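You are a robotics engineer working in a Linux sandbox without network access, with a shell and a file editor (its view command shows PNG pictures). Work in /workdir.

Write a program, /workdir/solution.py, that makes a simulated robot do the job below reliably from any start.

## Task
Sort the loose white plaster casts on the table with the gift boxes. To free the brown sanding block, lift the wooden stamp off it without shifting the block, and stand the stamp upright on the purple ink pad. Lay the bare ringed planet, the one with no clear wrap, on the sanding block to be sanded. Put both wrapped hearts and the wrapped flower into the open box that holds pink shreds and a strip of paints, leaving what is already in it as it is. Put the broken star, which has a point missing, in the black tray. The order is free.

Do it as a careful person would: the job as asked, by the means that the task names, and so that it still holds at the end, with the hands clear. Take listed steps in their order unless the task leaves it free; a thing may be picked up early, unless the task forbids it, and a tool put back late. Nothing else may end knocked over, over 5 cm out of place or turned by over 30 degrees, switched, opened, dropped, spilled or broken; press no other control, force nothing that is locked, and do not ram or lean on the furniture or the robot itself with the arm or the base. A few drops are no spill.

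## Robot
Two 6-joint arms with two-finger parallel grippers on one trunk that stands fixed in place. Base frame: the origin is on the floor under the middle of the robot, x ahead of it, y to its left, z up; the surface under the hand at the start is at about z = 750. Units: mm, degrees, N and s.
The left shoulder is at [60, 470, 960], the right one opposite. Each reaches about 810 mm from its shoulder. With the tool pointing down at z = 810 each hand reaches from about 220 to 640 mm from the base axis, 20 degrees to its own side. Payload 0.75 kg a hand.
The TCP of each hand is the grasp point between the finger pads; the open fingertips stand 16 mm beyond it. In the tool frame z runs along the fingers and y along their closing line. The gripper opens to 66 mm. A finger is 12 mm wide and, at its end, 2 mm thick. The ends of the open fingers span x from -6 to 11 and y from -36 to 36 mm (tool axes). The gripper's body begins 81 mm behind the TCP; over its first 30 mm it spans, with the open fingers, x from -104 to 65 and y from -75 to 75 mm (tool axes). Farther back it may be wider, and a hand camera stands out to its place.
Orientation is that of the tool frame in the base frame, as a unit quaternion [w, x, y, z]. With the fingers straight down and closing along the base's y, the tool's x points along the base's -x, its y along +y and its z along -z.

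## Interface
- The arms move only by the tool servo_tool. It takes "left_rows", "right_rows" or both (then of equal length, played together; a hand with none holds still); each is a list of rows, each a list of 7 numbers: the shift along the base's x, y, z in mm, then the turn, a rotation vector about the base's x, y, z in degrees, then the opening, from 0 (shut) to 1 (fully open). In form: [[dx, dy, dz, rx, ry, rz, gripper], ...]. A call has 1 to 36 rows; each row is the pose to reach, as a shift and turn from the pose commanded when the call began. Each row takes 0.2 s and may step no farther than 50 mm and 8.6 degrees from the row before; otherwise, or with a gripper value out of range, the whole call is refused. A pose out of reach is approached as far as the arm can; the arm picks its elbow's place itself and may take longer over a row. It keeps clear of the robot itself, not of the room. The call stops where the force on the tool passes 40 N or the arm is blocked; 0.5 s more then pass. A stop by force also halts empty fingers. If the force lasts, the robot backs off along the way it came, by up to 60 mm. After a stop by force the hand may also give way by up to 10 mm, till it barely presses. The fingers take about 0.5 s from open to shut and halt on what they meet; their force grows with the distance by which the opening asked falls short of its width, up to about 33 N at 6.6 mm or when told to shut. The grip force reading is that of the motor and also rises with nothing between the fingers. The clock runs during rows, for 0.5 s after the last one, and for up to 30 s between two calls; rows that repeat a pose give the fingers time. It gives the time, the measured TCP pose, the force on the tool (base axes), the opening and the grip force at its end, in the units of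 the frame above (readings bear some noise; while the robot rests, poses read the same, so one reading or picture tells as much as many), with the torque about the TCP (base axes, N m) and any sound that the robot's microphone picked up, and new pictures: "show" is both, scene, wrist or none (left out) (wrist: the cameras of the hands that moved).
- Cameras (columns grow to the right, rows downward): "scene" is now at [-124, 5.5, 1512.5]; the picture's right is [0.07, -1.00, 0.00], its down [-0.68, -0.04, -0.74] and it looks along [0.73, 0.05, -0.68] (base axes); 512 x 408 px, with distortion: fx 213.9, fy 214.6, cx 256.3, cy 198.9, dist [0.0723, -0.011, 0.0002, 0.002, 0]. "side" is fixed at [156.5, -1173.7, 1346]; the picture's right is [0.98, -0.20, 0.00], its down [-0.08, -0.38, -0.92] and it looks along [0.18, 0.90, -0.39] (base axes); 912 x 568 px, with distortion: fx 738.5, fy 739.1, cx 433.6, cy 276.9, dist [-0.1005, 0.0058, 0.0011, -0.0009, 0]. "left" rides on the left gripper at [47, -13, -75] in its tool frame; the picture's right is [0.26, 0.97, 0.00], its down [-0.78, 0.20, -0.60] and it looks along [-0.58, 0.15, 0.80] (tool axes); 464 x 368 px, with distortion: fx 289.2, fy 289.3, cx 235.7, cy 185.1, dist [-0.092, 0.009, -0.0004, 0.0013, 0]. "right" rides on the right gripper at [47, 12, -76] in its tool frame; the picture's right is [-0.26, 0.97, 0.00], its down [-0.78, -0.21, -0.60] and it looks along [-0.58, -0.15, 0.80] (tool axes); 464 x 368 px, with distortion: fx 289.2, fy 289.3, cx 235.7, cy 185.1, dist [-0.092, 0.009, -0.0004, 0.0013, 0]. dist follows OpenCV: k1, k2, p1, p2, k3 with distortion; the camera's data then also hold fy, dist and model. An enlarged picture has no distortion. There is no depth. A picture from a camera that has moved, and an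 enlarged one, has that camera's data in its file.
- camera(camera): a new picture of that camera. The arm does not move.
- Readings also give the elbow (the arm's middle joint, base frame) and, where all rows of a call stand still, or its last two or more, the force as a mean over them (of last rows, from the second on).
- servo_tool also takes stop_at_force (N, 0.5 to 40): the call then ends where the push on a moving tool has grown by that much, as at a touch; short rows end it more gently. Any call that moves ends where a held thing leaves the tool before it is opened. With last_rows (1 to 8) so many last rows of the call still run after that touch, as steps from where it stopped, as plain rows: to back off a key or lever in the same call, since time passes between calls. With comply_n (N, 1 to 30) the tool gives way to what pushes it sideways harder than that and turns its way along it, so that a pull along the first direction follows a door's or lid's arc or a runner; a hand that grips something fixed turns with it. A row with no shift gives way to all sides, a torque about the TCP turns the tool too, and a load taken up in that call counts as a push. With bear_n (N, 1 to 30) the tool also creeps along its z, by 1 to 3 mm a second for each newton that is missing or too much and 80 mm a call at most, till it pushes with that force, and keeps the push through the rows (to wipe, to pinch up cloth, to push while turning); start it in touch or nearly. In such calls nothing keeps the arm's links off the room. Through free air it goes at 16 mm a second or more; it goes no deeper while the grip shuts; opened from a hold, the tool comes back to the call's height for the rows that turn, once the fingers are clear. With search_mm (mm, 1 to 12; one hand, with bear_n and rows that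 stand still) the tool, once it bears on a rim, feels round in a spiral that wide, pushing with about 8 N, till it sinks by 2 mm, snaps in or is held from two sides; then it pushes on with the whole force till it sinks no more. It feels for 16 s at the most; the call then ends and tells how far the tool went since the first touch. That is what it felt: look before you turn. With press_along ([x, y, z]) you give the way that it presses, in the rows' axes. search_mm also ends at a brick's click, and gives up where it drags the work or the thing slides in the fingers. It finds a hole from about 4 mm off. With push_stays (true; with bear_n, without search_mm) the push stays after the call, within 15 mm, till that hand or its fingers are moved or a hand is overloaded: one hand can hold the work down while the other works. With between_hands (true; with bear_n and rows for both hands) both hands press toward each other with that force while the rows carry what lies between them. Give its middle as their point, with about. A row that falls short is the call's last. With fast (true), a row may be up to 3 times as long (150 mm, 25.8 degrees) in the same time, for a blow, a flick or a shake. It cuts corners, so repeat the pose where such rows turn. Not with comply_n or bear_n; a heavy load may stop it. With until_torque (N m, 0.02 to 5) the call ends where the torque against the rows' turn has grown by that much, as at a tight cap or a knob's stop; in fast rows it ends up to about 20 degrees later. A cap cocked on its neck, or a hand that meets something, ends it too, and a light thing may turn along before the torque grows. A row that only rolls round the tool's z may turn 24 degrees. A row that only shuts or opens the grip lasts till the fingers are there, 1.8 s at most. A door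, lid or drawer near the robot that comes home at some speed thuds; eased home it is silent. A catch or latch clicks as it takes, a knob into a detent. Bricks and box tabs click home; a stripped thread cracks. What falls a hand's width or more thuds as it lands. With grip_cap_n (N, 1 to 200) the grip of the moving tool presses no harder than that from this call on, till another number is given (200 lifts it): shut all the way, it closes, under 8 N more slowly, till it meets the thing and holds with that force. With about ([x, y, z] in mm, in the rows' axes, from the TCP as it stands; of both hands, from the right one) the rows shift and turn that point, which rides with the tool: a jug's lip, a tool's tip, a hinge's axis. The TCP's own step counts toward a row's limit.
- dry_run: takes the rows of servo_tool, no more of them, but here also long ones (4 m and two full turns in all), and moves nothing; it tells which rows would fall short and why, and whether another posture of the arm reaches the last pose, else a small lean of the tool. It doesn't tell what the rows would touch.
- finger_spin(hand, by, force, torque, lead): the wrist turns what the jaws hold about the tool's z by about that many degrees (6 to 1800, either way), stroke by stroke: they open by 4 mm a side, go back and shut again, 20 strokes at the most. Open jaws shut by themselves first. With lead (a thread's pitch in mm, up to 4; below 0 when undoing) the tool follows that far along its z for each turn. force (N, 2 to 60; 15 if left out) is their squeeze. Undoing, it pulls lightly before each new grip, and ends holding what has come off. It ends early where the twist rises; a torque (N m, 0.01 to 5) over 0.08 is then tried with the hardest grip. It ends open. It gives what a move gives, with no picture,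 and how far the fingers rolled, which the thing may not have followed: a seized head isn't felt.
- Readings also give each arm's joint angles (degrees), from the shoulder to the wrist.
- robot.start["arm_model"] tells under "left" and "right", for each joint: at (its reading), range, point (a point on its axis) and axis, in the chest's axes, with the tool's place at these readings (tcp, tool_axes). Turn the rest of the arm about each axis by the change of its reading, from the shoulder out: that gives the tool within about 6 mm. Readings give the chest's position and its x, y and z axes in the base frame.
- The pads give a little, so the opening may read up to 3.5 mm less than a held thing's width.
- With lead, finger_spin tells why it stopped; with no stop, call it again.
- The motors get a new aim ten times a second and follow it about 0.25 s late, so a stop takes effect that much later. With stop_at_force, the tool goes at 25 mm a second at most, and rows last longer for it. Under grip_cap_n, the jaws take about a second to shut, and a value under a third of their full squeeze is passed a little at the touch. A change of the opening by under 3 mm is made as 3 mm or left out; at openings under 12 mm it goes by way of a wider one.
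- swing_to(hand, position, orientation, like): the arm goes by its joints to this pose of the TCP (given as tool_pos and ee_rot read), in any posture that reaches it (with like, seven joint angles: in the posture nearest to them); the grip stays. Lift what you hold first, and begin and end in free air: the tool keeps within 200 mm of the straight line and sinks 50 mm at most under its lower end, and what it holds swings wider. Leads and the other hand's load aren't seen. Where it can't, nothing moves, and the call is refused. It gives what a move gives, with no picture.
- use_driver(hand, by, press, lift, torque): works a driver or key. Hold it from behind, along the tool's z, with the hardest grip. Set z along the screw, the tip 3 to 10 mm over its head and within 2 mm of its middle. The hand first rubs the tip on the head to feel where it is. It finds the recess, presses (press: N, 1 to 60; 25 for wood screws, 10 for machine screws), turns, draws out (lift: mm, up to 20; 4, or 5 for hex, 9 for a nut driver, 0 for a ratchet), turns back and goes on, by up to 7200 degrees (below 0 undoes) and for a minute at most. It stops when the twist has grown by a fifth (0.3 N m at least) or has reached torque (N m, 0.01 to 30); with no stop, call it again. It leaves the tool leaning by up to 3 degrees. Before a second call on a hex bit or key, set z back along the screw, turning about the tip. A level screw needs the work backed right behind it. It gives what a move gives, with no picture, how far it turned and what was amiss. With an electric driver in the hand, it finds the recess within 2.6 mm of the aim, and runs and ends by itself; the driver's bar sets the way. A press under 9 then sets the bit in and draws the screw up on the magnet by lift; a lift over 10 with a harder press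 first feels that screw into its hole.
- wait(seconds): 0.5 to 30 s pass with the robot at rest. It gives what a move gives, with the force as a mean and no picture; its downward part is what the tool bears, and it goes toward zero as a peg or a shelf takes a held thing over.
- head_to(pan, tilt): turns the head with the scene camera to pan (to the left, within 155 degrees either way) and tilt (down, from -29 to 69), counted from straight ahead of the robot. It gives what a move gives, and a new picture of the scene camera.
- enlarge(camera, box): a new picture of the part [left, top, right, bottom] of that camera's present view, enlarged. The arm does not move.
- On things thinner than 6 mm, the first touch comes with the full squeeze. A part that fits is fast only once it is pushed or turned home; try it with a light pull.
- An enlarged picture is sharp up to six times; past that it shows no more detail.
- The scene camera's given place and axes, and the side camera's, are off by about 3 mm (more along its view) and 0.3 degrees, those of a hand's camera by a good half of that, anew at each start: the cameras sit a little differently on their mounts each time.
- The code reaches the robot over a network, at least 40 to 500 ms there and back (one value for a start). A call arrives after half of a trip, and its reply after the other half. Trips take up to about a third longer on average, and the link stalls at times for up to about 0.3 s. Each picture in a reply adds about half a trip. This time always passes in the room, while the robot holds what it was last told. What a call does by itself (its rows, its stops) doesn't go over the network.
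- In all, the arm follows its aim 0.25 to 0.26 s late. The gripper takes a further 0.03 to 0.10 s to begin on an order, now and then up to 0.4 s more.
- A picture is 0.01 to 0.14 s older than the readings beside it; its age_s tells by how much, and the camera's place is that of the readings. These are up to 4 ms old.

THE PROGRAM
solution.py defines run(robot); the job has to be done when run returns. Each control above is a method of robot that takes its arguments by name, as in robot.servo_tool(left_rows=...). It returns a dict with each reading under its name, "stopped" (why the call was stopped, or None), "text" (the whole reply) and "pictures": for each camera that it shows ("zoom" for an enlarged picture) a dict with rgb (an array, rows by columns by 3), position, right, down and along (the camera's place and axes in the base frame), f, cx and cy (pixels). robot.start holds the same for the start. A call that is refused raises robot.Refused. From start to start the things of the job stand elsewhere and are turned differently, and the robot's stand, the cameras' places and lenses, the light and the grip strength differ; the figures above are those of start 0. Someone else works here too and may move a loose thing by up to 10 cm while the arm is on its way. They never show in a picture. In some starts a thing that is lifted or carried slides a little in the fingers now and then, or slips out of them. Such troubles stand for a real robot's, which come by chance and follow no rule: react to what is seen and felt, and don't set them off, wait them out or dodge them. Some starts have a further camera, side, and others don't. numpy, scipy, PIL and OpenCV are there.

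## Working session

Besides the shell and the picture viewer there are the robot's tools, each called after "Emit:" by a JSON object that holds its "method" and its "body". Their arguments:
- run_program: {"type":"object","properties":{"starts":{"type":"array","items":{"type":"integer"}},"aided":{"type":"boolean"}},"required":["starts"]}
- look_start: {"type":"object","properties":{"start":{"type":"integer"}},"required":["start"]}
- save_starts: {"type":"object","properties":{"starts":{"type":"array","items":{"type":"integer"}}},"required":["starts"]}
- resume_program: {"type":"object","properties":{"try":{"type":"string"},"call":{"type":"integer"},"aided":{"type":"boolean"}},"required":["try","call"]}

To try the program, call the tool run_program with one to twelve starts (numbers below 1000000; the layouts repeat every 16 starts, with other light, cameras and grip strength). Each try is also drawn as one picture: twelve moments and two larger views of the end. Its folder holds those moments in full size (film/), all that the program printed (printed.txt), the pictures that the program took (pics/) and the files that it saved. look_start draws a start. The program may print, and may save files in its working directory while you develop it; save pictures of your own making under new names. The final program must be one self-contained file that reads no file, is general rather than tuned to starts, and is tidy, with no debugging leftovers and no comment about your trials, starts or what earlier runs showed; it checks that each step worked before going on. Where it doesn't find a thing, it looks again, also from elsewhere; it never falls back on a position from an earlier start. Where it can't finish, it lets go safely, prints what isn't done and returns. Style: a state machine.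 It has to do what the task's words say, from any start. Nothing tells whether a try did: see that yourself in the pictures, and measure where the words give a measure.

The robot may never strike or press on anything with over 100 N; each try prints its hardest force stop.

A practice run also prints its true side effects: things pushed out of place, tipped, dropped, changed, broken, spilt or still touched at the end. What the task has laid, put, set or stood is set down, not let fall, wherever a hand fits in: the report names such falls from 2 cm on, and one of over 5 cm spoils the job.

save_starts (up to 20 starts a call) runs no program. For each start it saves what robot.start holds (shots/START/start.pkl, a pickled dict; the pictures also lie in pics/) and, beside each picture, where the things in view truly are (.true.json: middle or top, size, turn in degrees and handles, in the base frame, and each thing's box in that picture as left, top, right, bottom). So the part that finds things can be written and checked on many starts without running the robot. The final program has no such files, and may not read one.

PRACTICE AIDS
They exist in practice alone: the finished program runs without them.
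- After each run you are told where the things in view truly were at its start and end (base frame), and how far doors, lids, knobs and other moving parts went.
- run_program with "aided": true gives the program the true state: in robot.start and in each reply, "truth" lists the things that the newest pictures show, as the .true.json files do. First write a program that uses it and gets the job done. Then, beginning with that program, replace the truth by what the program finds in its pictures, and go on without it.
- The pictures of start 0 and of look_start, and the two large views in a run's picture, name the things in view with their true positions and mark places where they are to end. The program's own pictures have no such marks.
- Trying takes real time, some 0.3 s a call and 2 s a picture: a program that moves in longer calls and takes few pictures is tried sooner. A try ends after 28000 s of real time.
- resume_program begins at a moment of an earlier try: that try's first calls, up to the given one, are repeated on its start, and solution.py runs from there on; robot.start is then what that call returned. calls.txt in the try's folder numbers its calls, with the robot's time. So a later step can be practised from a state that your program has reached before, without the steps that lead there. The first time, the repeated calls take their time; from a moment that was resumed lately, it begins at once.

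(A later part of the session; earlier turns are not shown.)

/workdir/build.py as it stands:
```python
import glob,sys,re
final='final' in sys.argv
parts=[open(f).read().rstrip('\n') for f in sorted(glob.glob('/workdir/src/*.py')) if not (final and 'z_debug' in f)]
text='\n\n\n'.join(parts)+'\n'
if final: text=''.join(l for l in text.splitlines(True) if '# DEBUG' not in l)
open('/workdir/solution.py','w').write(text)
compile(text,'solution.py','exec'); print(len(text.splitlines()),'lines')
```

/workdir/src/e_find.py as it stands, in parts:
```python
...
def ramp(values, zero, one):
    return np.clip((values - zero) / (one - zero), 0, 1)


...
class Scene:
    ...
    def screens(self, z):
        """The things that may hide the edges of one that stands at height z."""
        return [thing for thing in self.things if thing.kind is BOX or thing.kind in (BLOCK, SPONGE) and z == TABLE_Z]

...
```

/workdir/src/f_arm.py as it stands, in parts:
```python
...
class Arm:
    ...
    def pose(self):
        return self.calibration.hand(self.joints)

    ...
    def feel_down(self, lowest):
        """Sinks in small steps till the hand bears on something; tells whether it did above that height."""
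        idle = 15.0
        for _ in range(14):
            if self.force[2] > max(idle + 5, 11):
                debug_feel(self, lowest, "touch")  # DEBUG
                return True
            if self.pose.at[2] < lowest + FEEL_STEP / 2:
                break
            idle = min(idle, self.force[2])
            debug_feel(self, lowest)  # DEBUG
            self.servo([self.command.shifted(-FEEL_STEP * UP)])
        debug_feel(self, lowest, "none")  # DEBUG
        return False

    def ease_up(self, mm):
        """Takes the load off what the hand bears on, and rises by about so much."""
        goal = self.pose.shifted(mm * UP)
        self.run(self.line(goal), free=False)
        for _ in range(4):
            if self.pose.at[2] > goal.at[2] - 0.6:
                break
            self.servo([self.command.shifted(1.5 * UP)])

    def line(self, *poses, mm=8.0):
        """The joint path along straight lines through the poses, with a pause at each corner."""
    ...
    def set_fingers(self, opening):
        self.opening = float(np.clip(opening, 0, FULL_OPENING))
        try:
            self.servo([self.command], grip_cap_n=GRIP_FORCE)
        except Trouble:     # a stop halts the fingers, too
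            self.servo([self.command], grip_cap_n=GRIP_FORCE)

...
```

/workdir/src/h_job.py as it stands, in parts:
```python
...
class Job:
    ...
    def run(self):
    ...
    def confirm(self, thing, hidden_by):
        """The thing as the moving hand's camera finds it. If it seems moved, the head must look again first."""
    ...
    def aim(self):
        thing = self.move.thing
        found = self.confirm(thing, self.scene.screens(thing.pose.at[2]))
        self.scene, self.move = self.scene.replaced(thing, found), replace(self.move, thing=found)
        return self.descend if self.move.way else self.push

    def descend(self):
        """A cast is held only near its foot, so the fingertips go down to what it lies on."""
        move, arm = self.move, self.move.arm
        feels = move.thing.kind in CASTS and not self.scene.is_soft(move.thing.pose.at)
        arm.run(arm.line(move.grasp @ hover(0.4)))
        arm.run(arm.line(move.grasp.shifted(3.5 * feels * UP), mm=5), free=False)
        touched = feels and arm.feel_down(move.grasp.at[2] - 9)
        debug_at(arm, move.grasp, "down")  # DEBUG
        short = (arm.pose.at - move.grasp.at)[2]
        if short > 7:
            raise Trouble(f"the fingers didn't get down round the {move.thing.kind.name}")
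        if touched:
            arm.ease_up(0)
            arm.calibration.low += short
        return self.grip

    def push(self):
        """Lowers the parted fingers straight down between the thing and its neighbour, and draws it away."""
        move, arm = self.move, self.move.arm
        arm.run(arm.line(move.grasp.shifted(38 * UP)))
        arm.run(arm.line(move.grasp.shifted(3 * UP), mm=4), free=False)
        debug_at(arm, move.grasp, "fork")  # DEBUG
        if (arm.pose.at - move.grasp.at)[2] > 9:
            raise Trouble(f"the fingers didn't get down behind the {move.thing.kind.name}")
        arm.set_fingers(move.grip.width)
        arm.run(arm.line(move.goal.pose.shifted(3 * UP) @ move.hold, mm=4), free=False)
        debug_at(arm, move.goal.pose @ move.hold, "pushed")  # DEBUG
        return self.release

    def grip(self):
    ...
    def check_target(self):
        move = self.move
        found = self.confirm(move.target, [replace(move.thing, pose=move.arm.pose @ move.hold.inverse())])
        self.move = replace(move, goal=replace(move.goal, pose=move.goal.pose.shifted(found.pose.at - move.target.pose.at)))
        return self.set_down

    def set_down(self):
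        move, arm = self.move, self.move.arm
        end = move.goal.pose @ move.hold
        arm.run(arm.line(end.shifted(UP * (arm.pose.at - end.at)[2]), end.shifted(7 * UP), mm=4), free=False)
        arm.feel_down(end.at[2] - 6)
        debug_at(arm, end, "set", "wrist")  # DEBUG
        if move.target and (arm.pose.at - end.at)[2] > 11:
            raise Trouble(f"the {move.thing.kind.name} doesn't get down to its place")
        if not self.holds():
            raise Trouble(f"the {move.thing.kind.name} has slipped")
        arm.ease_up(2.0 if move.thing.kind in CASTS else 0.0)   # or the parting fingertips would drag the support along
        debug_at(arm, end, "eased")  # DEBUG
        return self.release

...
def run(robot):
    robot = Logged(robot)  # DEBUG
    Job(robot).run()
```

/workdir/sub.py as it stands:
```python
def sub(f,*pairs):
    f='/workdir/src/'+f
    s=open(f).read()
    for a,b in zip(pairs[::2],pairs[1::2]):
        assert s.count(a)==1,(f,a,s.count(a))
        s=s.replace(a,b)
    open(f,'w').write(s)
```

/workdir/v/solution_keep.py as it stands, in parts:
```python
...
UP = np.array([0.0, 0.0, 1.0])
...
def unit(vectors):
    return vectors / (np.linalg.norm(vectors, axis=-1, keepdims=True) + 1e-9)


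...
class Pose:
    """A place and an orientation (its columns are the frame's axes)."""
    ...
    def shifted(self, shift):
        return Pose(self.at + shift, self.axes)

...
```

View /workdir/v/end.png

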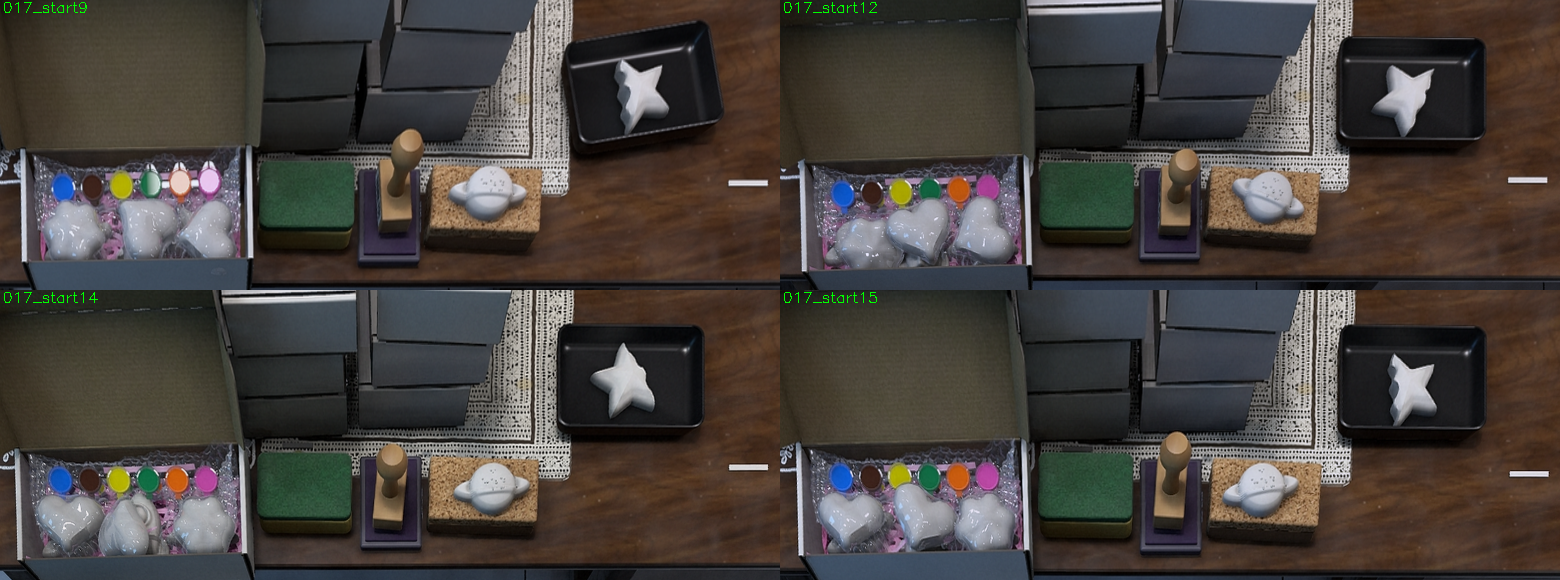

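```bash
cd /workdir; python3 - <<'EOF'
from sub import sub
sub('h_job.py','''        arm.set_fingers(move.grip.width)
        arm.run(arm.line(move.goal.pose.shifted(3 * UP) @ move.hold, mm=4), free=False)
''','''        end = move.goal.pose.shifted(3 * UP) @ move.hold
        arm.run(arm.line(arm.pose.shifted(7 * unit(end.at - arm.pose.at))), free=False)
        arm.set_fingers(move.grip.width)
        arm.run(arm.line(end, mm=4), free=False)
''','''        found = self.confirm(thing, self.scene.screens(thing.pose.at[2]))
''','''        found = self.confirm(thing, self.scene.screens(thing.pose.at[2]))
        if not self.move.way:   # a fork stays square to the neighbour
            found = replace(found, pose=Pose(found.pose.at, thing.pose.axes))
''','''            arm.ease_up(0)
            arm.calibration.low += short
''','''            arm.calibration.low += short
            arm.ease_up(0.8)
''','''arm.feel_down(end.at[2] - 6)''','''arm.feel_down(end.at[2] - 10)''','(arm.pose.at - end.at)[2] > 11:','(arm.pose.at - end.at)[2] > 14:',
'''        self.move = replace(move, goal=replace(move.goal, pose=move.goal.pose.shifted(found.pose.at - move.target.pose.at)))
''','''        shift = (found.pose.at - move.target.pose.at) * ramp(found.score, 0.5, 0.75)
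        self.move = replace(move, goal=replace(move.goal, pose=move.goal.pose.shifted(shift)))
''')
sub('f_arm.py','for _ in range(14):','for _ in range(18):','''            if self.pose.at[2] > goal.at[2] - 0.6:''','''            if self.pose.at[2] > goal.at[2] - 0.7:''')
EOF
python3 build.py; cat t19.py t5.py
```

```text
1704 lines
# offline: whole job planned on truth scenes with noise
from t15 import *
rng=np.random.default_rng(int(os.environ.get('SEED',0)))
def noisy(t):
    if t.kind in (BOX,): return t
    return replace(t,pose=t.pose.nudged(np.r_[rng.normal(0,1.2,2),0,0,0,rng.normal(0,2.5)]))
for s in map(int,sys.argv[1:]):
    sc=scene_of(s); sc.things=[noisy(t) for t in sc.things]
    r=R(); r.start={}
    for side,y in (('left',520),('right',-520)): r.start.update({side+'_ee_rot':[0,0,1,0],side+'_tool_pos':[290,y,1080],side+'_finger_gap':66,side+'_force':[0,0,0]})
    job=Job(r); job.scene=sc; job.searches=9; o=[]; t0=time.time(); debug_move=lambda j:None
    while job.choose()==job.approach:
        m=job.move; o.append('%s%s %s'%('' if m.target else 'PRE ',m.thing.kind.name[-5:],desc(m)))
        if not m.target: job.prepared.append(m.thing.kind)
        if m.goal.slot is not None: job.boxed[m.goal.slot]=m.thing.kind; job.scene.things.remove(m.thing)
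        else: job.scene=job.scene.replaced(m.thing,replace(m.thing,pose=m.goal.pose))
    print(s,'%.0fs'%(time.time()-t0),'LEFT',[t.kind.name for t,_ in job.errands()],'\n   '+'\n   '.join(x for x in o if os.environ.get('ALL') or 'PRE' in x or float(x.split('cost')[1])>28),flush=True)
from dev import *
load('a','b','c','d','e','f','g',g=globals())
np.set_printoptions(precision=1,suppress=True,linewidth=200)
class R: pass
def mkarm(side):
    r=R(); r.start={side+'_ee_rot':[0,0,1,0],side+'_tool_pos':[290,520 if side=='left' else -520,1080],side+'_finger_gap':66,side+'_force':[0,0,0]}; return Arm(r,side)
K={'wrapped plaster heart':(HEART,(1,3.5)),'wrapped plaster flower':(FLOWER,(0,0)),'broken plaster star':(STAR,(2.5,4)),'plaster planet':(PLANET,(0,0)),'stamp':(STAMP,(0,0)),'sanding block':(BLOCK,(0,0)),'ink pad':(PAD,(0,0)),'black tray':(TRAY,(0,0)),'sample box':(BOX,(0,0))}
def scene_of(s):
    th=[]
    for n,c,y in truth(s):
        if n in K:
            k,o=K[n]; z=(781 if k is STAMP else 782) if c[2]>780 else 750
            th.append(Thing(k,Pose.level(c[0],c[1],z,y+90*(k is BOX))@Pose.level(*o,0,0)))
    b=[t for t in th if t.kind is BOX][0]; th.append(Thing(SPONGE,Pose.level(*(b.pose.at+[33,-169,0]),90)))
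    return Scene(stacks_behind(b.pose),th,{})
def desc(m):
    if m is None: return 'NONE'
    g=m.grasp; z=g.axes[:,2]; yaw=np.degrees(np.arctan2(-g.axes[0,1],g.axes[1,1])); q=m.arm.joints_for([g])[0]
    lean=np.degrees(np.arcsin(z@[np.cos(np.radians(yaw)),np.sin(np.radians(yaw)),0])); cant=np.degrees(np.arcsin(g.axes[2,1]))
    w='PUSH' if not m.way else 'up%d bk%d'%(m.way[0].at[2]-max(m.goal.pose.at[2],m.thing.pose.at[2]),m.way[0].at[0]-m.way[1].at[0])
    qq=m.arm.joints_for([m.goal.pose@m.hold])[0]; w+=' q4=%d>%d,%d g%s'%(q[3],qq[3],qq[4],m.goal.slot)
    return '%s y%d l%d q5=%d room%.0f t%d %s cost%.0f'%(m.arm.side[0],round(yaw),round(lean),q[4],m.room,round(wrap(m.goal.pose.yaw-m.thing.pose.yaw)),w,m.cost)
if __name__=='__main__':
  for s in map(int,sys.argv[1:]):
    sc=scene_of(s); arms=[mkarm('left'),mkarm('right')]; free=list(BOX_SLOTS); o=[]; t0=time.time()
    H=sorted(sc.all(HEART),key=lambda t:t.pose.at[1])
    for th,tk in [(sc.one(STAR),TRAY),(H[0],BOX),(sc.one(STAMP),PAD),(sc.one(PLANET),BLOCK),(sc.one(FLOWER),BOX),(H[1],BOX)]:
      for k in range(3):
        t1=time.time(); m=plan_errand(arms,th,sc.one(tk),sc,free); r=''
        if m:
            try:
                m.arm.opening=m.grip.opening; r=len(route(m.arm,m.grasp@hover(),sc))
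            except Trouble as e: r='NOROUTE'
            new=Thing(th.kind,m.goal.pose); sc=sc.replaced(th,new); th=new
            if m.goal.slot is not None: free.remove(m.goal.slot)
        if tk is BOX or not m or r=='NOROUTE' or os.environ.get('ALL'): o.append('%s: %s%s r%s %.0fs'%(th.kind.name[-5:],'' if not m or m.target else 'PRE ',desc(m),r,time.time()-t1))
        if not m or m.target: break
    print(s,'%.0fs'%(time.time()-t0),' | '.join(o),flush=True)
```

Emit:
{"method": "run_program", "body": {"starts": [100,101,102,103,104,105,106,107]}}

```text
start 100: the program ran to its end; ended at 436 s after 231 calls; force stops 0; side effects: none; picture: runs/018_start100/film.png
truly, at the start (base frame, mm): stamp middle [414.0, -270.0, 820.0], turned -90.0 degrees; ink pad middle [410.0, -176.0, 757.0], turned 0.0 degrees; wrapped plaster heart middle [393.0, 303.0, 760.0], turned 176.0 degrees; sample box top [382.0, 79.0, 753.0], turned -88.0 degrees; wrapped plaster flower middle [416.0, 399.0, 760.0], turned -38.0 degrees; wrapped plaster heart middle [413.0, -90.0, 793.0], turned -90.0 degrees; plaster planet middle [415.0, -350.0, 761.0], turned 0.0 degrees; sanding block middle [415.0, -270.0, 766.0], turned -90.0 degrees; broken plaster star middle [409.0, -442.0, 759.0], turned 160.0 degrees; black tray top [530.0, -420.0, 754.0], turned -89.0 degrees; sample box tuck flap middle [476.0, 82.0, 928.0], turned to 59.0 degrees (shut 0.0, open 90.0); sample box lid middle [456.0, 81.0, 855.0], turned to 115.0 degrees (shut 0.0, open 150.0); yellow paint pot lid middle [408.0, 95.0, 797.0], turned to -0.0 degrees (shut 0.0, open 160.0); green paint pot lid middle [409.0, 66.0, 797.0], turned to -0.0 degrees (shut 0.0, open 160.0); brown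 paint pot lid middle [407.0, 123.0, 797.0], turned to -0.0 degrees (shut 0.0, open 160.0); orange paint pot lid middle [409.0, 38.0, 797.0], turned to -0.0 degrees (shut 0.0, open 160.0)
truly, at the end (base frame, mm): stamp middle [411.0, -175.0, 803.0], turned -177.0 degrees; ink pad middle [411.0, -175.0, 757.0], turned 0.0 degrees; wrapped plaster heart middle [369.0, 74.0, 804.0], turned 113.0 degrees; wrapped plaster flower middle [363.0, 139.0, 799.0], turned -40.0 degrees; wrapped plaster heart middle [367.0, 17.0, 798.0], turned -173.0 degrees; plaster planet middle [413.0, -266.0, 790.0], turned -86.0 degrees; sanding block middle [415.0, -270.0, 766.0], turned -90.0 degrees; broken plaster star middle [533.0, -415.0, 764.0], turned 160.0 degrees; black tray top [530.0, -420.0, 754.0], turned -89.0 degrees; gift box lid middle [573.0, 485.0, 965.0], turned to -0.0 degrees (shut 0.0, open 150.0); gift box middle [573.0, 501.0, 948.0], turned -1.0 degrees; gift box lid middle [592.0, 402.0, 965.0], turned to -0.0 degrees (shut 0.0, open 150.0); gift box lid middle [592.0, 498.0, 909.0], turned to -0.0 degrees (shut 0.0, open 150.0); gift box middle [592.0, 514.0, 892.0], turned 1.0 degrees; gift box middle [592.0, 386.0, 948.0], turned 180.0 degrees; card offcut middle [450.0, -550.0, 751.0], turned -90.0 degrees
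truly, parts that move: sample box tuck flap turns from 0 (shut) to 90 (open) degrees: 59 at the start, 59 to 59 on the way, 59 at the end; sample box lid turns from 0 (shut) to 150 (open) degrees: 115 at the start, 115 to 116.8 on the way, 116.8 at the end; yellow paint pot lid turns from 0 (shut) to 160 (open) degrees: -0 at the start, -0 to -0 on the way, -0 at the end; green paint pot lid turns from 0 (shut) to 160 (open) degrees: -0 at the start, -0 to -0 on the way, -0 at the end; brown paint pot lid turns from 0 (shut) to 160 (open) degrees: -0 at the start, -0 to -0 on the way, -0 at the end; orange paint pot lid turns from 0 (shut) to 160 (open) degrees: -0 at the start, -0 to -0 on the way, -0 at the end; gift box lid turns from 0 (shut) to 150 (open) degrees: -0 at the start, -0 to -0 on the way, -0 at the end; gift box lid turns from 0 (shut) to 150 (open) degrees: -0 at the start, -0 to -0 on the way, -0 at the end
finish: boxed {-63.0: 'heart', 63.0: 'flower', 0.0: 'heart'} troubles 0

start 101: the program ran to its end; ended at 428 s after 250 calls; force stops 0; side effects: none; picture: runs/018_start101/film.png
truly, at the start (base frame, mm): stamp middle [314.0, -270.0, 820.0], turned -90.0 degrees; ink pad middle [310.0, -176.0, 757.0], turned 0.0 degrees; wrapped plaster heart middle [312.0, 248.0, 760.0], turned -1.0 degrees; sample box top [282.0, 79.0, 753.0], turned -88.0 degrees; wrapped plaster flower middle [286.0, 375.0, 760.0], turned 16.0 degrees; wrapped plaster heart middle [313.0, -90.0, 793.0], turned -90.0 degrees; plaster planet middle [315.0, -350.0, 761.0], turned 0.0 degrees; sanding block middle [315.0, -270.0, 766.0], turned -90.0 degrees; broken plaster star middle [281.0, -476.0, 759.0], turned 33.0 degrees; black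 tray top [430.0, -420.0, 754.0], turned -89.0 degrees; sample box tuck flap middle [376.0, 82.0, 928.0], turned to 59.0 degrees (shut 0.0, open 90.0); gift box lid middle [496.0, -234.0, 909.0], turned to -0.0 degrees (shut 0.0, open 150.0); sample box lid middle [356.0, 81.0, 855.0], turned to 115.0 degrees (shut 0.0, open 150.0); gift box middle [497.0, -218.0, 892.0], turned -2.0 degrees; gift box lid middle [503.0, 44.0, 965.0], turned to -0.0 degrees (shut 0.0, open 150.0); gift box middle [503.0, 28.0, 948.0], turned -180.0 degrees
truly, at the end (base frame, mm): stamp middle [308.0, -178.0, 803.0], turned -8.0 degrees; ink pad middle [310.0, -177.0, 757.0], turned 0.0 degrees; wrapped plaster heart middle [261.0, 86.0, 802.0], turned -81.0 degrees; wrapped plaster flower middle [269.0, 22.0, 799.0], turned -76.0 degrees; wrapped plaster heart middle [263.0, 149.0, 799.0], turned -99.0 degrees; plaster planet middle [310.0, -276.0, 790.0], turned -96.0 degrees; sanding block middle [313.0, -272.0, 766.0], turned -89.0 degrees; broken plaster star middle [434.0, -428.0, 764.0], turned 20.0 degrees; black tray top [430.0, -420.0, 754.0], turned -89.0 degrees; gift box lid middle [473.0, 485.0, 965.0], turned to -0.0 degrees (shut 0.0, open 150.0); gift box middle [473.0, 501.0, 948.0], turned 0.0 degrees; gift box lid middle [492.0, 402.0, 965.0], turned to -0.0 degrees (shut 0.0, open 150.0); gift box lid middle [492.0, 498.0, 909.0], turned to -0.0 degrees (shut 0.0, open 150.0); gift box middle [492.0, 386.0, 948.0], turned 180.0 degrees; gift box middle [492.0, 514.0, 892.0], turned 1.0 degrees; gift box lid middle [500.0, 379.0, 909.0], turned to -0.0 degrees (shut 0.0, open 150.0)
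truly, parts that move: sample box tuck flap turns from 0 (shut) to 90 (open) degrees: 59 at the start, 59 to 59 on the way, 59 at the end; gift box lid turns from 0 (shut) to 150 (open) degrees: -0 at the start, -0 to -0 on the way, -0 at the end; sample box lid turns from 0 (shut) to 150 (open) degrees: 115 at the start, 115 to 115 on the way, 115 at the end; gift box lid turns from 0 (shut) to 150 (open) degrees: -0 at the start, -0 to -0 on the way, -0 at the end; gift box lid turns from 0 (shut) to 150 (open) degrees: -0 at the start, -0 to -0 on the way, -0 at the end; gift box lid turns from 0 (shut) to 150 (open) degrees: -0 at the start, -0 to -0 on the way, -0 at the end; gift box lid turns from 0 (shut) to 150 (open) degrees: -0 at the start, -0 to -0 on the way, -0 at the end; gift box lid turns from 0 (shut) to 150 (open) degrees: -0 at the start, -0 to -0 on the way, -0 at the end
finish: boxed {63.0: 'heart', -63.0: 'flower', 0.0: 'heart'} troubles 0

start 102: the program ran to its end; ended at 476 s after 252 calls; force stops 0; side effects: none; picture: runs/018_start102/film.png
truly, at the start (base frame, mm): stamp middle [314.0, -170.0, 820.0], turned -90.0 degrees; ink pad middle [310.0, -76.0, 757.0], turned 0.0 degrees; wrapped plaster heart middle [270.0, 340.0, 760.0], turned 93.0 degrees; sample box top [282.0, 179.0, 753.0], turned -88.0 degrees; wrapped plaster flower middle [298.0, 546.0, 760.0], turned 88.0 degrees; wrapped plaster heart middle [313.0, 10.0, 793.0], turned -90.0 degrees; plaster planet middle [315.0, -250.0, 761.0], turned 0.0 degrees; sanding block middle [315.0, -170.0, 766.0], turned -90.0 degrees; broken plaster star middle [294.0, -348.0, 759.0], turned 143.0 degrees; black tray top [469.0, -330.0, 754.0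], turned 91.0 degrees; sample box tuck flap middle [376.0, 182.0, 928.0], turned to 59.0 degrees (shut 0.0, open 90.0); sample box lid middle [356.0, 181.0, 855.0], turned to 115.0 degrees (shut 0.0, open 150.0); gift box lid middle [503.0, 144.0, 965.0], turned to -0.0 degrees (shut 0.0, open 150.0); gift box middle [503.0, 128.0, 948.0], turned -180.0 degrees; gift box lid middle [512.0, 231.0, 965.0], turned to -0.0 degrees (shut 0.0, open 150.0); gift box lid middle [506.0, 121.0, 909.0], turned to -0.0 degrees (shut 0.0, open 150.0)
truly, at the end (base frame, mm): stamp middle [317.0, -76.0, 803.0], turned -176.0 degrees; ink pad middle [310.0, -76.0, 757.0], turned 0.0 degrees; wrapped plaster heart middle [269.0, 184.0, 802.0], turned 57.0 degrees; sample box top [283.0, 178.0, 753.0], turned -88.0 degrees; wrapped plaster flower middle [266.0, 120.0, 798.0], turned 45.0 degrees; wrapped plaster heart middle [261.0, 247.0, 799.0], turned -103.0 degrees; plaster planet middle [319.0, -165.0, 791.0], turned -96.0 degrees; sanding block middle [315.0, -170.0, 766.0], turned -90.0 degrees; broken plaster star middle [472.0, -326.0, 764.0], turned 152.0 degrees; black tray top [469.0, -330.0, 754.0], turned 91.0 degrees; gift box lid middle [473.0, 585.0, 965.0], turned to -0.0 degrees (shut 0.0, open 150.0); gift box lid middle [492.0, 502.0, 965.0], turned to -0.0 degrees (shut 0.0, open 150.0); gift box middle [473.0, 601.0, 948.0], turned -1.0 degrees; gift box middle [492.0, 486.0, 948.0], turned 180.0 degrees; gift box lid middle [500.0, 479.0, 909.0], turned to -0.0 degrees (shut 0.0, open 150.0); gift box lid middle [493.0, 598.0, 909.0], turned to -0.0 degrees (shut 0.0, open 150.0)
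truly, parts that move: sample box tuck flap turns from 0 (shut) to 90 (open) degrees: 59 at the start, 59 to 59 on the way, 59 at the end; sample box lid turns from 0 (shut) to 150 (open) degrees: 115 at the start, 115 to 115 on the way, 115 at the end; gift box lid turns from 0 (shut) to 150 (open) degrees: -0 at the start, -0 to -0 on the way, -0 at the end; gift box lid turns from 0 (shut) to 150 (open) degrees: -0 at the start, -0 to -0 on the way, -0 at the end; gift box lid turns from 0 (shut) to 150 (open) degrees: -0 at the start, -0 to -0 on the way, -0 at the end; gift box lid turns from 0 (shut) to 150 (open) degrees: -0 at the start, -0 to -0 on the way, -0 at the end; gift box lid turns from 0 (shut) to 150 (open) degrees: -0 at the start, -0 to -0 on the way, -0 at the end; gift box lid turns from 0 (shut) to 150 (open) degrees: -0 at the start, -0 to -0 on the way, -0 at the end
Trouble in 'aim': the heart isn't where it was
finish: boxed {63.0: 'heart', -63.0: 'flower', 0.0: 'heart'} troubles 1

start 103: the program ran to its end; ended at 481 s after 273 calls; force stops 0; side effects: none; picture: runs/018_start103/film.png
truly, at the start (base frame, mm): stamp middle [414.0, -270.0, 820.0], turned -90.0 degrees; ink pad middle [410.0, -176.0, 757.0], turned 0.0 degrees; wrapped plaster heart middle [413.0, 240.0, 760.0], turned -90.0 degrees; sample box top [382.0, 79.0, 753.0], turned -88.0 degrees; wrapped plaster flower middle [410.0, 312.0, 760.0], turned 4.0 degrees; wrapped plaster heart middle [413.0, -90.0, 793.0], turned -90.0 degrees; plaster planet middle [415.0, -350.0, 761.0], turned 0.0 degrees; sanding block middle [415.0, -270.0, 766.0], turned -90.0 degrees; broken plaster star middle [394.0, -459.0, 759.0], turned 93.0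 degrees; black tray top [530.0, -420.0, 754.0], turned -89.0 degrees; sample box tuck flap middle [476.0, 82.0, 928.0], turned to 59.0 degrees (shut 0.0, open 90.0); sample box lid middle [456.0, 81.0, 855.0], turned to 115.0 degrees (shut 0.0, open 150.0); orange paint pot lid middle [409.0, 38.0, 797.0], turned to -0.0 degrees (shut 0.0, open 160.0); green paint pot lid middle [409.0, 66.0, 797.0], turned to -0.0 degrees (shut 0.0, open 160.0); pink paint pot lid middle [410.0, 9.0, 797.0], turned to -0.0 degrees (shut 0.0, open 160.0); yellow paint pot lid middle [408.0, 95.0, 797.0], turned to -0.0 degrees (shut 0.0, open 160.0)
truly, at the end (base frame, mm): stamp middle [414.0, -177.0, 803.0], turned -175.0 degrees; ink pad middle [411.0, -175.0, 757.0], turned 0.0 degrees; wrapped plaster heart middle [359.0, 81.0, 803.0], turned -106.0 degrees; sample box top [382.0, 79.0, 753.0], turned -88.0 degrees; wrapped plaster flower middle [351.0, 129.0, 794.0], turned -48.0 degrees; wrapped plaster heart middle [358.0, 31.0, 794.0], turned -175.0 degrees; plaster planet middle [409.0, -267.0, 790.0], turned -84.0 degrees; sanding block middle [413.0, -270.0, 766.0], turned -90.0 degrees; broken plaster star middle [533.0, -416.0, 764.0], turned 142.0 degrees; black tray top [530.0, -420.0, 754.0], turned -89.0 degrees; gift box lid middle [573.0, 485.0, 965.0], turned to -0.0 degrees (shut 0.0, open 150.0); gift box middle [573.0, 501.0, 948.0], turned -1.0 degrees; gift box lid middle [592.0, 402.0, 965.0], turned to -0.0 degrees (shut 0.0, open 150.0); gift box lid middle [593.0, 498.0, 909.0], turned to -0.0 degrees (shut 0.0, open 150.0); gift box middle [592.0, 514.0, 892.0], turned 1.0 degrees; gift box middle [592.0, 386.0, 948.0], turned 180.0 degrees
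truly, parts that move: sample box tuck flap turns from 0 (shut) to 90 (open) degrees: 59 at the start, 59 to 59 on the way, 59 at the end; sample box lid turns from 0 (shut) to 150 (open) degrees: 115 at the start, 115 to 115 on the way, 115 at the end; orange paint pot lid turns from 0 (shut) to 160 (open) degrees: -0 at the start, -0 to -0 on the way, -0 at the end; green paint pot lid turns from 0 (shut) to 160 (open) degrees: -0 at the start, -0 to -0 on the way, -0 at the end; pink paint pot lid turns from 0 (shut) to 160 (open) degrees: -0 at the start, -0 to -0 on the way, -0 at the end; yellow paint pot lid turns from 0 (shut) to 160 (open) degrees: -0 at the start, -0 to -0 on the way, -0 at the end; gift box lid turns from 0 (shut) to 150 (open) degrees: -0 at the start, -0 to -0 on the way, -0 at the end; gift box lid turns from 0 (shut) to 150 (open) degrees: -0 at the start, -0 to -0 on the way, -0 at the end
Trouble in 'carry': the left arm was stopped: stopped in row 11 (left hand): the held thing left the tool; the commanded pose is now the measured one
finish: boxed {-63.0: 'heart', 63.0: 'flower', 0.0: 'heart'} troubles 1

start 104: the program ran to its end; ended at 402 s after 222 calls; force stops 0; side effects: none; picture: runs/018_start104/film.png
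truly, at the start (base frame, mm): stamp middle [464.0, -220.0, 820.0], turned -90.0 degrees; ink pad middle [460.0, -126.0, 757.0], turned 0.0 degrees; wrapped plaster heart middle [434.0, 344.0, 760.0], turned 175.0 degrees; sample box top [432.0, 129.0, 753.0], turned -88.0 degrees; wrapped plaster flower middle [465.0, 439.0, 760.0], turned -36.0 degrees; wrapped plaster heart middle [463.0, -40.0, 793.0], turned -90.0 degrees; plaster planet middle [465.0, -300.0, 761.0], turned 0.0 degrees; sanding block middle [465.0, -220.0, 766.0], turned -90.0 degrees; broken plaster star middle [461.0, -501.0, 759.0], turned 117.0 degrees; black tray top [580.0, -370.0, 754.0], turned -89.0 degrees; sample box tuck flap middle [526.0, 132.0, 928.0], turned to 59.0 degrees (shut 0.0, open 90.0); sample box lid middle [506.0, 131.0, 855.0], turned to 115.0 degrees (shut 0.0, open 150.0); paper shred middle [399.0, 167.0, 781.0], its own corners [[379.0, 234.0, 799.0], [422.0, 102.0, 775.0], [425.0, 105.0, 774.0], [384.0, 234.0, 799.0]], 100% lying open; plaster rocket middle [421.0, 128.0, 781.0], turned -89.0 degrees; green paint pot lid middle [459.0, 116.0, 797.0], turned to -0.0 degrees (shut 0.0, open 160.0); orange paint pot lid middle [460.0, 88.0, 797.0], turned to -0.0 degrees (shut 0.0, open 160.0)
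truly, at the end (base frame, mm): stamp middle [467.0, -131.0, 803.0], turned -175.0 degrees; ink pad middle [461.0, -125.0, 757.0], turned 0.0 degrees; wrapped plaster heart middle [418.0, 118.0, 802.0], turned 99.0 degrees; sample box top [435.0, 128.0, 753.0], turned -88.0 degrees; wrapped plaster flower middle [417.0, 192.0, 799.0], turned -48.0 degrees; wrapped plaster heart middle [417.0, 59.0, 799.0], turned -81.0 degrees; plaster planet middle [460.0, -222.0, 790.0], turned -94.0 degrees; sanding block middle [465.0, -220.0, 766.0], turned -90.0 degrees; broken plaster star middle [583.0, -365.0, 764.0], turned 146.0 degrees; black tray top [581.0, -370.0, 754.0], turned -89.0 degrees; gift box lid middle [623.0, 535.0, 965.0], turned to -0.0 degrees (shut 0.0, open 150.0); gift box middle [623.0, 551.0, 948.0], turned -1.0 degrees; gift box lid middle [642.0, 452.0, 965.0], turned to -0.0 degrees (shut 0.0, open 150.0); gift box middle [642.0, 436.0, 948.0], turned 180.0 degrees; gift box lid middle [642.0, 548.0, 909.0], turned to -0.0 degrees (shut 0.0, open 150.0); card offcut middle [500.0, -500.0, 751.0], turned -90.0 degrees
truly, parts that move: sample box tuck flap turns from 0 (shut) to 90 (open) degrees: 59 at the start, 59 to 59 on the way, 59 at the end; sample box lid turns from 0 (shut) to 150 (open) degrees: 115 at the start, 115 to 115.5 on the way, 115.5 at the end; green paint pot lid turns from 0 (shut) to 160 (open) degrees: -0 at the start, -0 to -0 on the way, -0 at the end; orange paint pot lid turns from 0 (shut) to 160 (open) degrees: -0 at the start, -0 to -0 on the way, -0 at the end; gift box lid turns from 0 (shut) to 150 (open) degrees: -0 at the start, -0 to -0 on the way, -0 at the end; gift box lid turns from 0 (shut) to 150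 (open) degrees: -0 at the start, -0 to -0 on the way, -0 at the end; gift box lid turns from 0 (shut) to 150 (open) degrees: -0 at the start, -0 to -0 on the way, -0 at the end; gift box lid turns from 0 (shut) to 150 (open) degrees: -0 at the start, -0 to -0 on the way, -0 at the end
finish: boxed {-63.0: 'heart', 63.0: 'flower', 0.0: 'heart'} troubles 0

start 105: the program ran to its end; ended at 499 s after 270 calls; force stops 0; side effects: none; picture: runs/018_start105/film.png
truly, at the start (base frame, mm): stamp middle [464.0, -270.0, 820.0], turned -90.0 degrees; ink pad middle [460.0, -176.0, 757.0], turned 0.0 degrees; wrapped plaster heart middle [458.0, 250.0, 760.0], turned -179.0 degrees; sample box top [432.0, 79.0, 753.0], turned -88.0 degrees; wrapped plaster flower middle [454.0, 357.0, 760.0], turned -149.0 degrees; wrapped plaster heart middle [463.0, -90.0, 793.0], turned -90.0 degrees; plaster planet middle [465.0, -350.0, 761.0], turned 0.0 degrees; sanding block middle [465.0, -270.0, 766.0], turned -90.0 degrees; broken plaster star middle [432.0, -514.0, 759.0], turned 10.0 degrees; black tray top [584.0, -430.0, 754.0], turned 101.0 degrees; sample box tuck flap middle [526.0, 82.0, 928.0], turned to 59.0 degrees (shut 0.0, open 90.0); sample box lid middle [506.0, 81.0, 855.0], turned to 115.0 degrees (shut 0.0, open 150.0); paper shred middle [399.0, 117.0, 781.0], its own corners [[379.0, 184.0, 799.0], [422.0, 52.0, 775.0], [425.0, 55.0, 774.0], [384.0, 184.0, 799.0]], 100% lying open; yellow paint pot lid middle [458.0, 95.0, 797.0], turned to -0.0 degrees (shut 0.0, open 160.0); brown paint pot lid middle [457.0, 123.0, 797.0], turned to -0.0 degrees (shut 0.0, open 160.0); plaster rocket middle [421.0, 78.0, 781.0],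 turned -89.0 degrees
truly, at the end (base frame, mm): stamp middle [462.0, -174.0, 803.0], turned -13.0 degrees; ink pad middle [461.0, -176.0, 757.0], turned 0.0 degrees; wrapped plaster heart middle [417.0, 66.0, 801.0], turned 108.0 degrees; sample box top [434.0, 77.0, 753.0], turned -88.0 degrees; wrapped plaster flower middle [413.0, 140.0, 799.0], turned -172.0 degrees; wrapped plaster heart middle [408.0, 8.0, 797.0], turned -150.0 degrees; plaster planet middle [466.0, -269.0, 791.0], turned 58.0 degrees; sanding block middle [466.0, -269.0, 766.0], turned -90.0 degrees; broken plaster star middle [580.0, -435.0, 764.0], turned 2.0 degrees; black tray top [585.0, -430.0, 754.0], turned 101.0 degrees; gift box lid middle [623.0, 485.0, 965.0], turned to -0.0 degrees (shut 0.0, open 150.0); gift box middle [623.0, 501.0, 948.0], turned -1.0 degrees; gift box lid middle [642.0, 402.0, 965.0], turned to -0.0 degrees (shut 0.0, open 150.0); gift box lid middle [642.0, 498.0, 909.0], turned to -0.0 degrees (shut 0.0, open 150.0); card offcut middle [500.0, -550.0, 751.0], turned -90.0 degrees; gift box middle [642.0, 386.0, 948.0], turned 180.0 degrees
truly, parts that move: sample box tuck flap turns from 0 (shut) to 90 (open) degrees: 59 at the start, 59 to 59 on the way, 59 at the end; sample box lid turns from 0 (shut) to 150 (open) degrees: 115 at the start, 115 to 115 on the way, 115 at the end; yellow paint pot lid turns from 0 (shut) to 160 (open) degrees: -0 at the start, -0 to -0 on the way, -0 at the end; brown paint pot lid turns from 0 (shut) to 160 (open) degrees: -0 at the start, -0 to -0 on the way, -0 at the end; gift box lid turns from 0 (shut) to 150 (open) degrees: -0 at the start, -0 to -0 on the way, -0 at the end; gift box lid turns from 0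 (shut) to 150 (open) degrees: -0 at the start, -0 to -0 on the way, -0 at the end; gift box lid turns from 0 (shut) to 150 (open) degrees: -0 at the start, -0 to -0 on the way, -0 at the end; gift box lid turns from 0 (shut) to 150 (open) degrees: -0 at the start, -0 to -0 on the way, -0 at the end
Trouble in 'aim': the broken star isn't where it was
finish: boxed {-63.0: 'heart', 63.0: 'flower', 0.0: 'heart'} troubles 1

start 106: the program ran to its end; ended at 408 s after 245 calls; force stops 0; side effects: none; picture: runs/018_start106/film.png
truly, at the start (base frame, mm): stamp middle [414.0, -170.0, 820.0], turned -90.0 degrees; ink pad middle [410.0, -76.0, 757.0], turned 0.0 degrees; wrapped plaster heart middle [406.0, 460.0, 760.0], turned -73.0 degrees; sample box top [382.0, 179.0, 753.0], turned -88.0 degrees; wrapped plaster flower middle [405.0, 548.0, 760.0], turned -66.0 degrees; wrapped plaster heart middle [413.0, 10.0, 793.0], turned -90.0 degrees; plaster planet middle [415.0, -250.0, 761.0], turned 0.0 degrees; sanding block middle [415.0, -170.0, 766.0], turned -90.0 degrees; broken plaster star middle [401.0, -484.0, 759.0], turned -1.0 degrees; black tray top [562.0, -342.0, 754.0], turned 70.0 degrees; sample box tuck flap middle [476.0, 182.0, 928.0], turned to 59.0 degrees (shut 0.0, open 90.0); sample box lid middle [456.0, 181.0, 855.0], turned to 115.0 degrees (shut 0.0, open 150.0); orange paint pot lid middle [410.0, 138.0, 797.0], turned to -0.0 degrees (shut 0.0, open 160.0); green paint pot lid middle [409.0, 166.0, 797.0], turned to -0.0 degrees (shut 0.0, open 160.0); pink paint pot lid middle [410.0, 109.0, 797.0], turned to -0.0 degrees (shut 0.0, open 160.0); yellow paint pot lid middle [408.0, 195.0, 797.0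], turned to -0.0 degrees (shut 0.0, open 160.0)
truly, at the end (base frame, mm): stamp middle [408.0, -77.0, 803.0], turned -2.0 degrees; ink pad middle [411.0, -76.0, 757.0], turned 0.0 degrees; wrapped plaster heart middle [363.0, 168.0, 802.0], turned -91.0 degrees; sample box top [383.0, 177.0, 753.0], turned -88.0 degrees; wrapped plaster flower middle [362.0, 239.0, 799.0], turned -105.0 degrees; wrapped plaster heart middle [365.0, 109.0, 799.0], turned -87.0 degrees; plaster planet middle [415.0, -168.0, 791.0], turned -88.0 degrees; sanding block middle [415.0, -170.0, 766.0], turned -90.0 degrees; broken plaster star middle [560.0, -349.0, 764.0], turned -10.0 degrees; black tray top [563.0, -342.0, 754.0], turned 70.0 degrees; gift box lid middle [573.0, 585.0, 965.0], turned to -0.0 degrees (shut 0.0, open 150.0); gift box lid middle [592.0, 502.0, 965.0], turned to -0.0 degrees (shut 0.0, open 150.0); gift box middle [573.0, 601.0, 948.0], turned -1.0 degrees; gift box middle [592.0, 486.0, 948.0], turned 180.0 degrees; gift box lid middle [600.0, 479.0, 909.0], turned to -0.0 degrees (shut 0.0, open 150.0); gift box lid middle [593.0, 598.0, 909.0], turned to -0.0 degrees (shut 0.0, open 150.0)
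truly, parts that move: sample box tuck flap turns from 0 (shut) to 90 (open) degrees: 59 at the start, 59 to 59 on the way, 59 at the end; sample box lid turns from 0 (shut) to 150 (open) degrees: 115 at the start, 115 to 115 on the way, 115 at the end; orange paint pot lid turns from 0 (shut) to 160 (open) degrees: -0 at the start, -0 to -0 on the way, -0 at the end; green paint pot lid turns from 0 (shut) to 160 (open) degrees: -0 at the start, -0 to -0 on the way, -0 at the end; pink paint pot lid turns from 0 (shut) to 160 (open) degrees: -0 at the start, -0 to -0 on the way, -0 at the end; yellow paint pot lid turns from 0 (shut) to 160 (open) degrees: -0 at the start, -0 to -0 on the way, -0 at the end; gift box lid turns from 0 (shut) to 150 (open) degrees: -0 at the start, -0 to -0 on the way, -0 at the end; gift box lid turns from 0 (shut) to 150 (open) degrees: -0 at the start, -0 to -0 on the way, -0 at the end
Trouble in 'descend': the fingers didn't get down round the broken star
finish: boxed {-63.0: 'heart', 63.0: 'flower', 0.0: 'heart'} troubles 1

start 107: the program ran to its end; ended at 462 s after 264 calls; force stops 1, the hardest at 40 N; side effects: none; picture: runs/018_start107/film.png
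truly, at the start (base frame, mm): stamp middle [364.0, -220.0, 820.0], turned -90.0 degrees; ink pad middle [360.0, -126.0, 757.0], turned 0.0 degrees; wrapped plaster heart middle [327.0, 310.0, 760.0], turned -57.0 degrees; sample box top [332.0, 129.0, 753.0], turned -88.0 degrees; wrapped plaster flower middle [336.0, 414.0, 760.0], turned -20.0 degrees; wrapped plaster heart middle [363.0, -40.0, 793.0], turned -90.0 degrees; plaster planet middle [365.0, -300.0, 761.0], turned 0.0 degrees; sanding block middle [365.0, -220.0, 766.0], turned -90.0 degrees; broken plaster star middle [440.0, -495.0, 759.0], turned 94.0 degrees; black tray top [480.0, -370.0, 754.0], turned -89.0 degrees; sample box tuck flap middle [426.0, 132.0, 928.0], turned to 59.0 degrees (shut 0.0, open 90.0); gift box lid middle [546.0, -184.0, 909.0], turned to -0.0 degrees (shut 0.0, open 150.0); sample box lid middle [406.0, 131.0, 855.0], turned to 115.0 degrees (shut 0.0, open 150.0); gift box middle [547.0, -168.0, 892.0], turned -2.0 degrees; gift box lid middle [553.0, 94.0, 965.0], turned to -0.0 degrees (shut 0.0, open 150.0); pink paint pot lid middle [360.0, 59.0, 797.0], turned to -0.0 degrees (shut 0.0, open 160.0)
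truly, at the end (base frame, mm): stamp middle [356.0, -128.0, 803.0], turned -11.0 degrees; ink pad middle [361.0, -126.0, 757.0], turned 0.0 degrees; wrapped plaster heart middle [320.0, 113.0, 799.0], turned 48.0 degrees; wrapped plaster flower middle [313.0, 196.0, 799.0], turned -97.0 degrees; wrapped plaster heart middle [323.0, 66.0, 801.0], turned -136.0 degrees; plaster planet middle [363.0, -222.0, 790.0], turned -77.0 degrees; sanding block middle [364.0, -221.0, 766.0], turned -90.0 degrees; broken plaster star middle [482.0, -365.0, 764.0], turned 142.0 degrees; black tray top [480.0, -370.0, 754.0], turned -89.0 degrees; gift box lid middle [523.0, 535.0, 965.0], turned to -0.0 degrees (shut 0.0, open 150.0); gift box middle [523.0, 551.0, 948.0], turned -1.0 degrees; gift box lid middle [542.0, 452.0, 965.0], turned to -0.0 degrees (shut 0.0, open 150.0); gift box middle [542.0, 436.0, 948.0], turned 180.0 degrees; gift box lid middle [542.0, 548.0, 909.0], turned to -0.0 degrees (shut 0.0, open 150.0); gift box middle [542.0, 564.0, 892.0], turned 1.0 degrees; gift box lid middle [550.0, 429.0, 909.0], turned to -0.0 degrees (shut 0.0, open 150.0)
truly, parts that move: sample box tuck flap turns from 0 (shut) to 90 (open) degrees: 59 at the start, 59 to 59 on the way, 59 at the end; gift box lid turns from 0 (shut) to 150 (open) degrees: -0 at the start, -0 to -0 on the way, -0 at the end; sample box lid turns from 0 (shut) to 150 (open) degrees: 115 at the start, 115 to 115 on the way, 115 at the end; gift box lid turns from 0 (shut) to 150 (open) degrees: -0 at the start, -0 to -0 on the way, -0 at the end; pink paint pot lid turns from 0 (shut) to 160 (open) degrees: -0 at the start, -0 to -0 on the way, -0 at the end; gift box lid turns from 0 (shut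) to 150 (open) degrees: -0 at the start, -0 to -0 on the way, -0 at the end; gift box lid turns from 0 (shut) to 150 (open) degrees: -0 at the start, -0 to -0 on the way, -0 at the end; gift box lid turns from 0 (shut) to 150 (open) degrees: -0 at the start, -0 to -0 on the way, -0 at the end
Trouble in 'set_down': the right arm was stopped: stopped in row 4 (right hand): the force on the tool passed its limit at 40 N (the readings are from after the stop); the commanded pose is now the measured one
finish: boxed {-63.0: 'heart', 63.0: 'flower', 0.0: 'heart'} troubles 1
```

```bash
cd /workdir && ls && ls runs 2>/dev/null | tail -30; wc -l solution.py src/*; cat dbg.py | head -40
```

```text
V13.pkl
an1.py
an2.py
an3.py
an4.py
an5.py
an6.py
build.py
cal.pkl
dbg.py
debug.txt
dev.py
devlib.py
endv.py
exp1.py
exp2.py
exp3.py
exp4.py
m1.py
m2.py
m3.py
mont.py
pf.py
pics
reg0.py
runs
shots
solution.py
src
start0
sub.py
t1.py
t10.py
t11.py
t12.py
t13.py
t14.py
t15.py
t16.py
t17.py
t18.py
t19.py
t2.py
t20.py
t21.py
t22.py
t23.py
t24.py
t25.py
t26.py
t27.py
t28.py
t29.py
t3.py
t30.py
t31.py
t32.py
t33.py
t34.py
t35.py
t36.py
t4.py
t5.py
t6.py
t7.py
t8.py
t9.py
tab.py
tr.py
v
x1.py
x2.py
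x3.py
x4.py
x5.py
009_start0
009_start1
009_start2
009_start3
010_start4
010_start5
010_start6
010_start7
011_start5
012_start5
013_start5
014_start5
015_start5
015_start7
016_start10
016_start11
016_start8
016_start9
017_start12
017_start14
017_start15
017_start9
018_start100
018_start101
018_start102
018_start103
018_start104
018_start105
018_start106
018_start107
  1704 solution.py
   159 src/a_base.py
    51 src/b_kin.py
    80 src/c_survey.py
   168 src/d_things.py
   240 src/e_find.py
   282 src/f_arm.py
   287 src/g_plan.py
   339 src/h_job.py
    86 src/z_debug.py
  3396 total
import sys,re
# compact debug view: scene lines show only what changed
for run in sys.argv[1:]:
    print('==',run); last={}
    for l in open(f'/workdir/runs/{run}/debug.txt'):
        l=l.rstrip()
        if l.startswith('scene:'):
            cur={}
            for t in l[7:].split('; '):
                w=t.split(); n=w[0]
                if n=='heart': n+='S' if float(w[3])>770 else 'T'
                if n in cur: n+='2'
                cur[n]=(t,[float(v) for v in w[1:4]],float(w[5][1:]))
            ch=[cur[n][0] for n in cur if n not in last or max(abs(a-b) for a,b in zip(cur[n][1],last[n][1]))>2.5]
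            gone=[n for n in last if n not in cur]
            print('scene:','; '.join(ch),'GONE '+','.join(gone) if gone else ''); last=cur
        elif l.startswith('[carry'): continue
        else:
            l=re.sub(r"(left|right) joints allow[^|]*\| ",'',l); l=re.sub(r' +',' ',l)
            print(l[:210])
```

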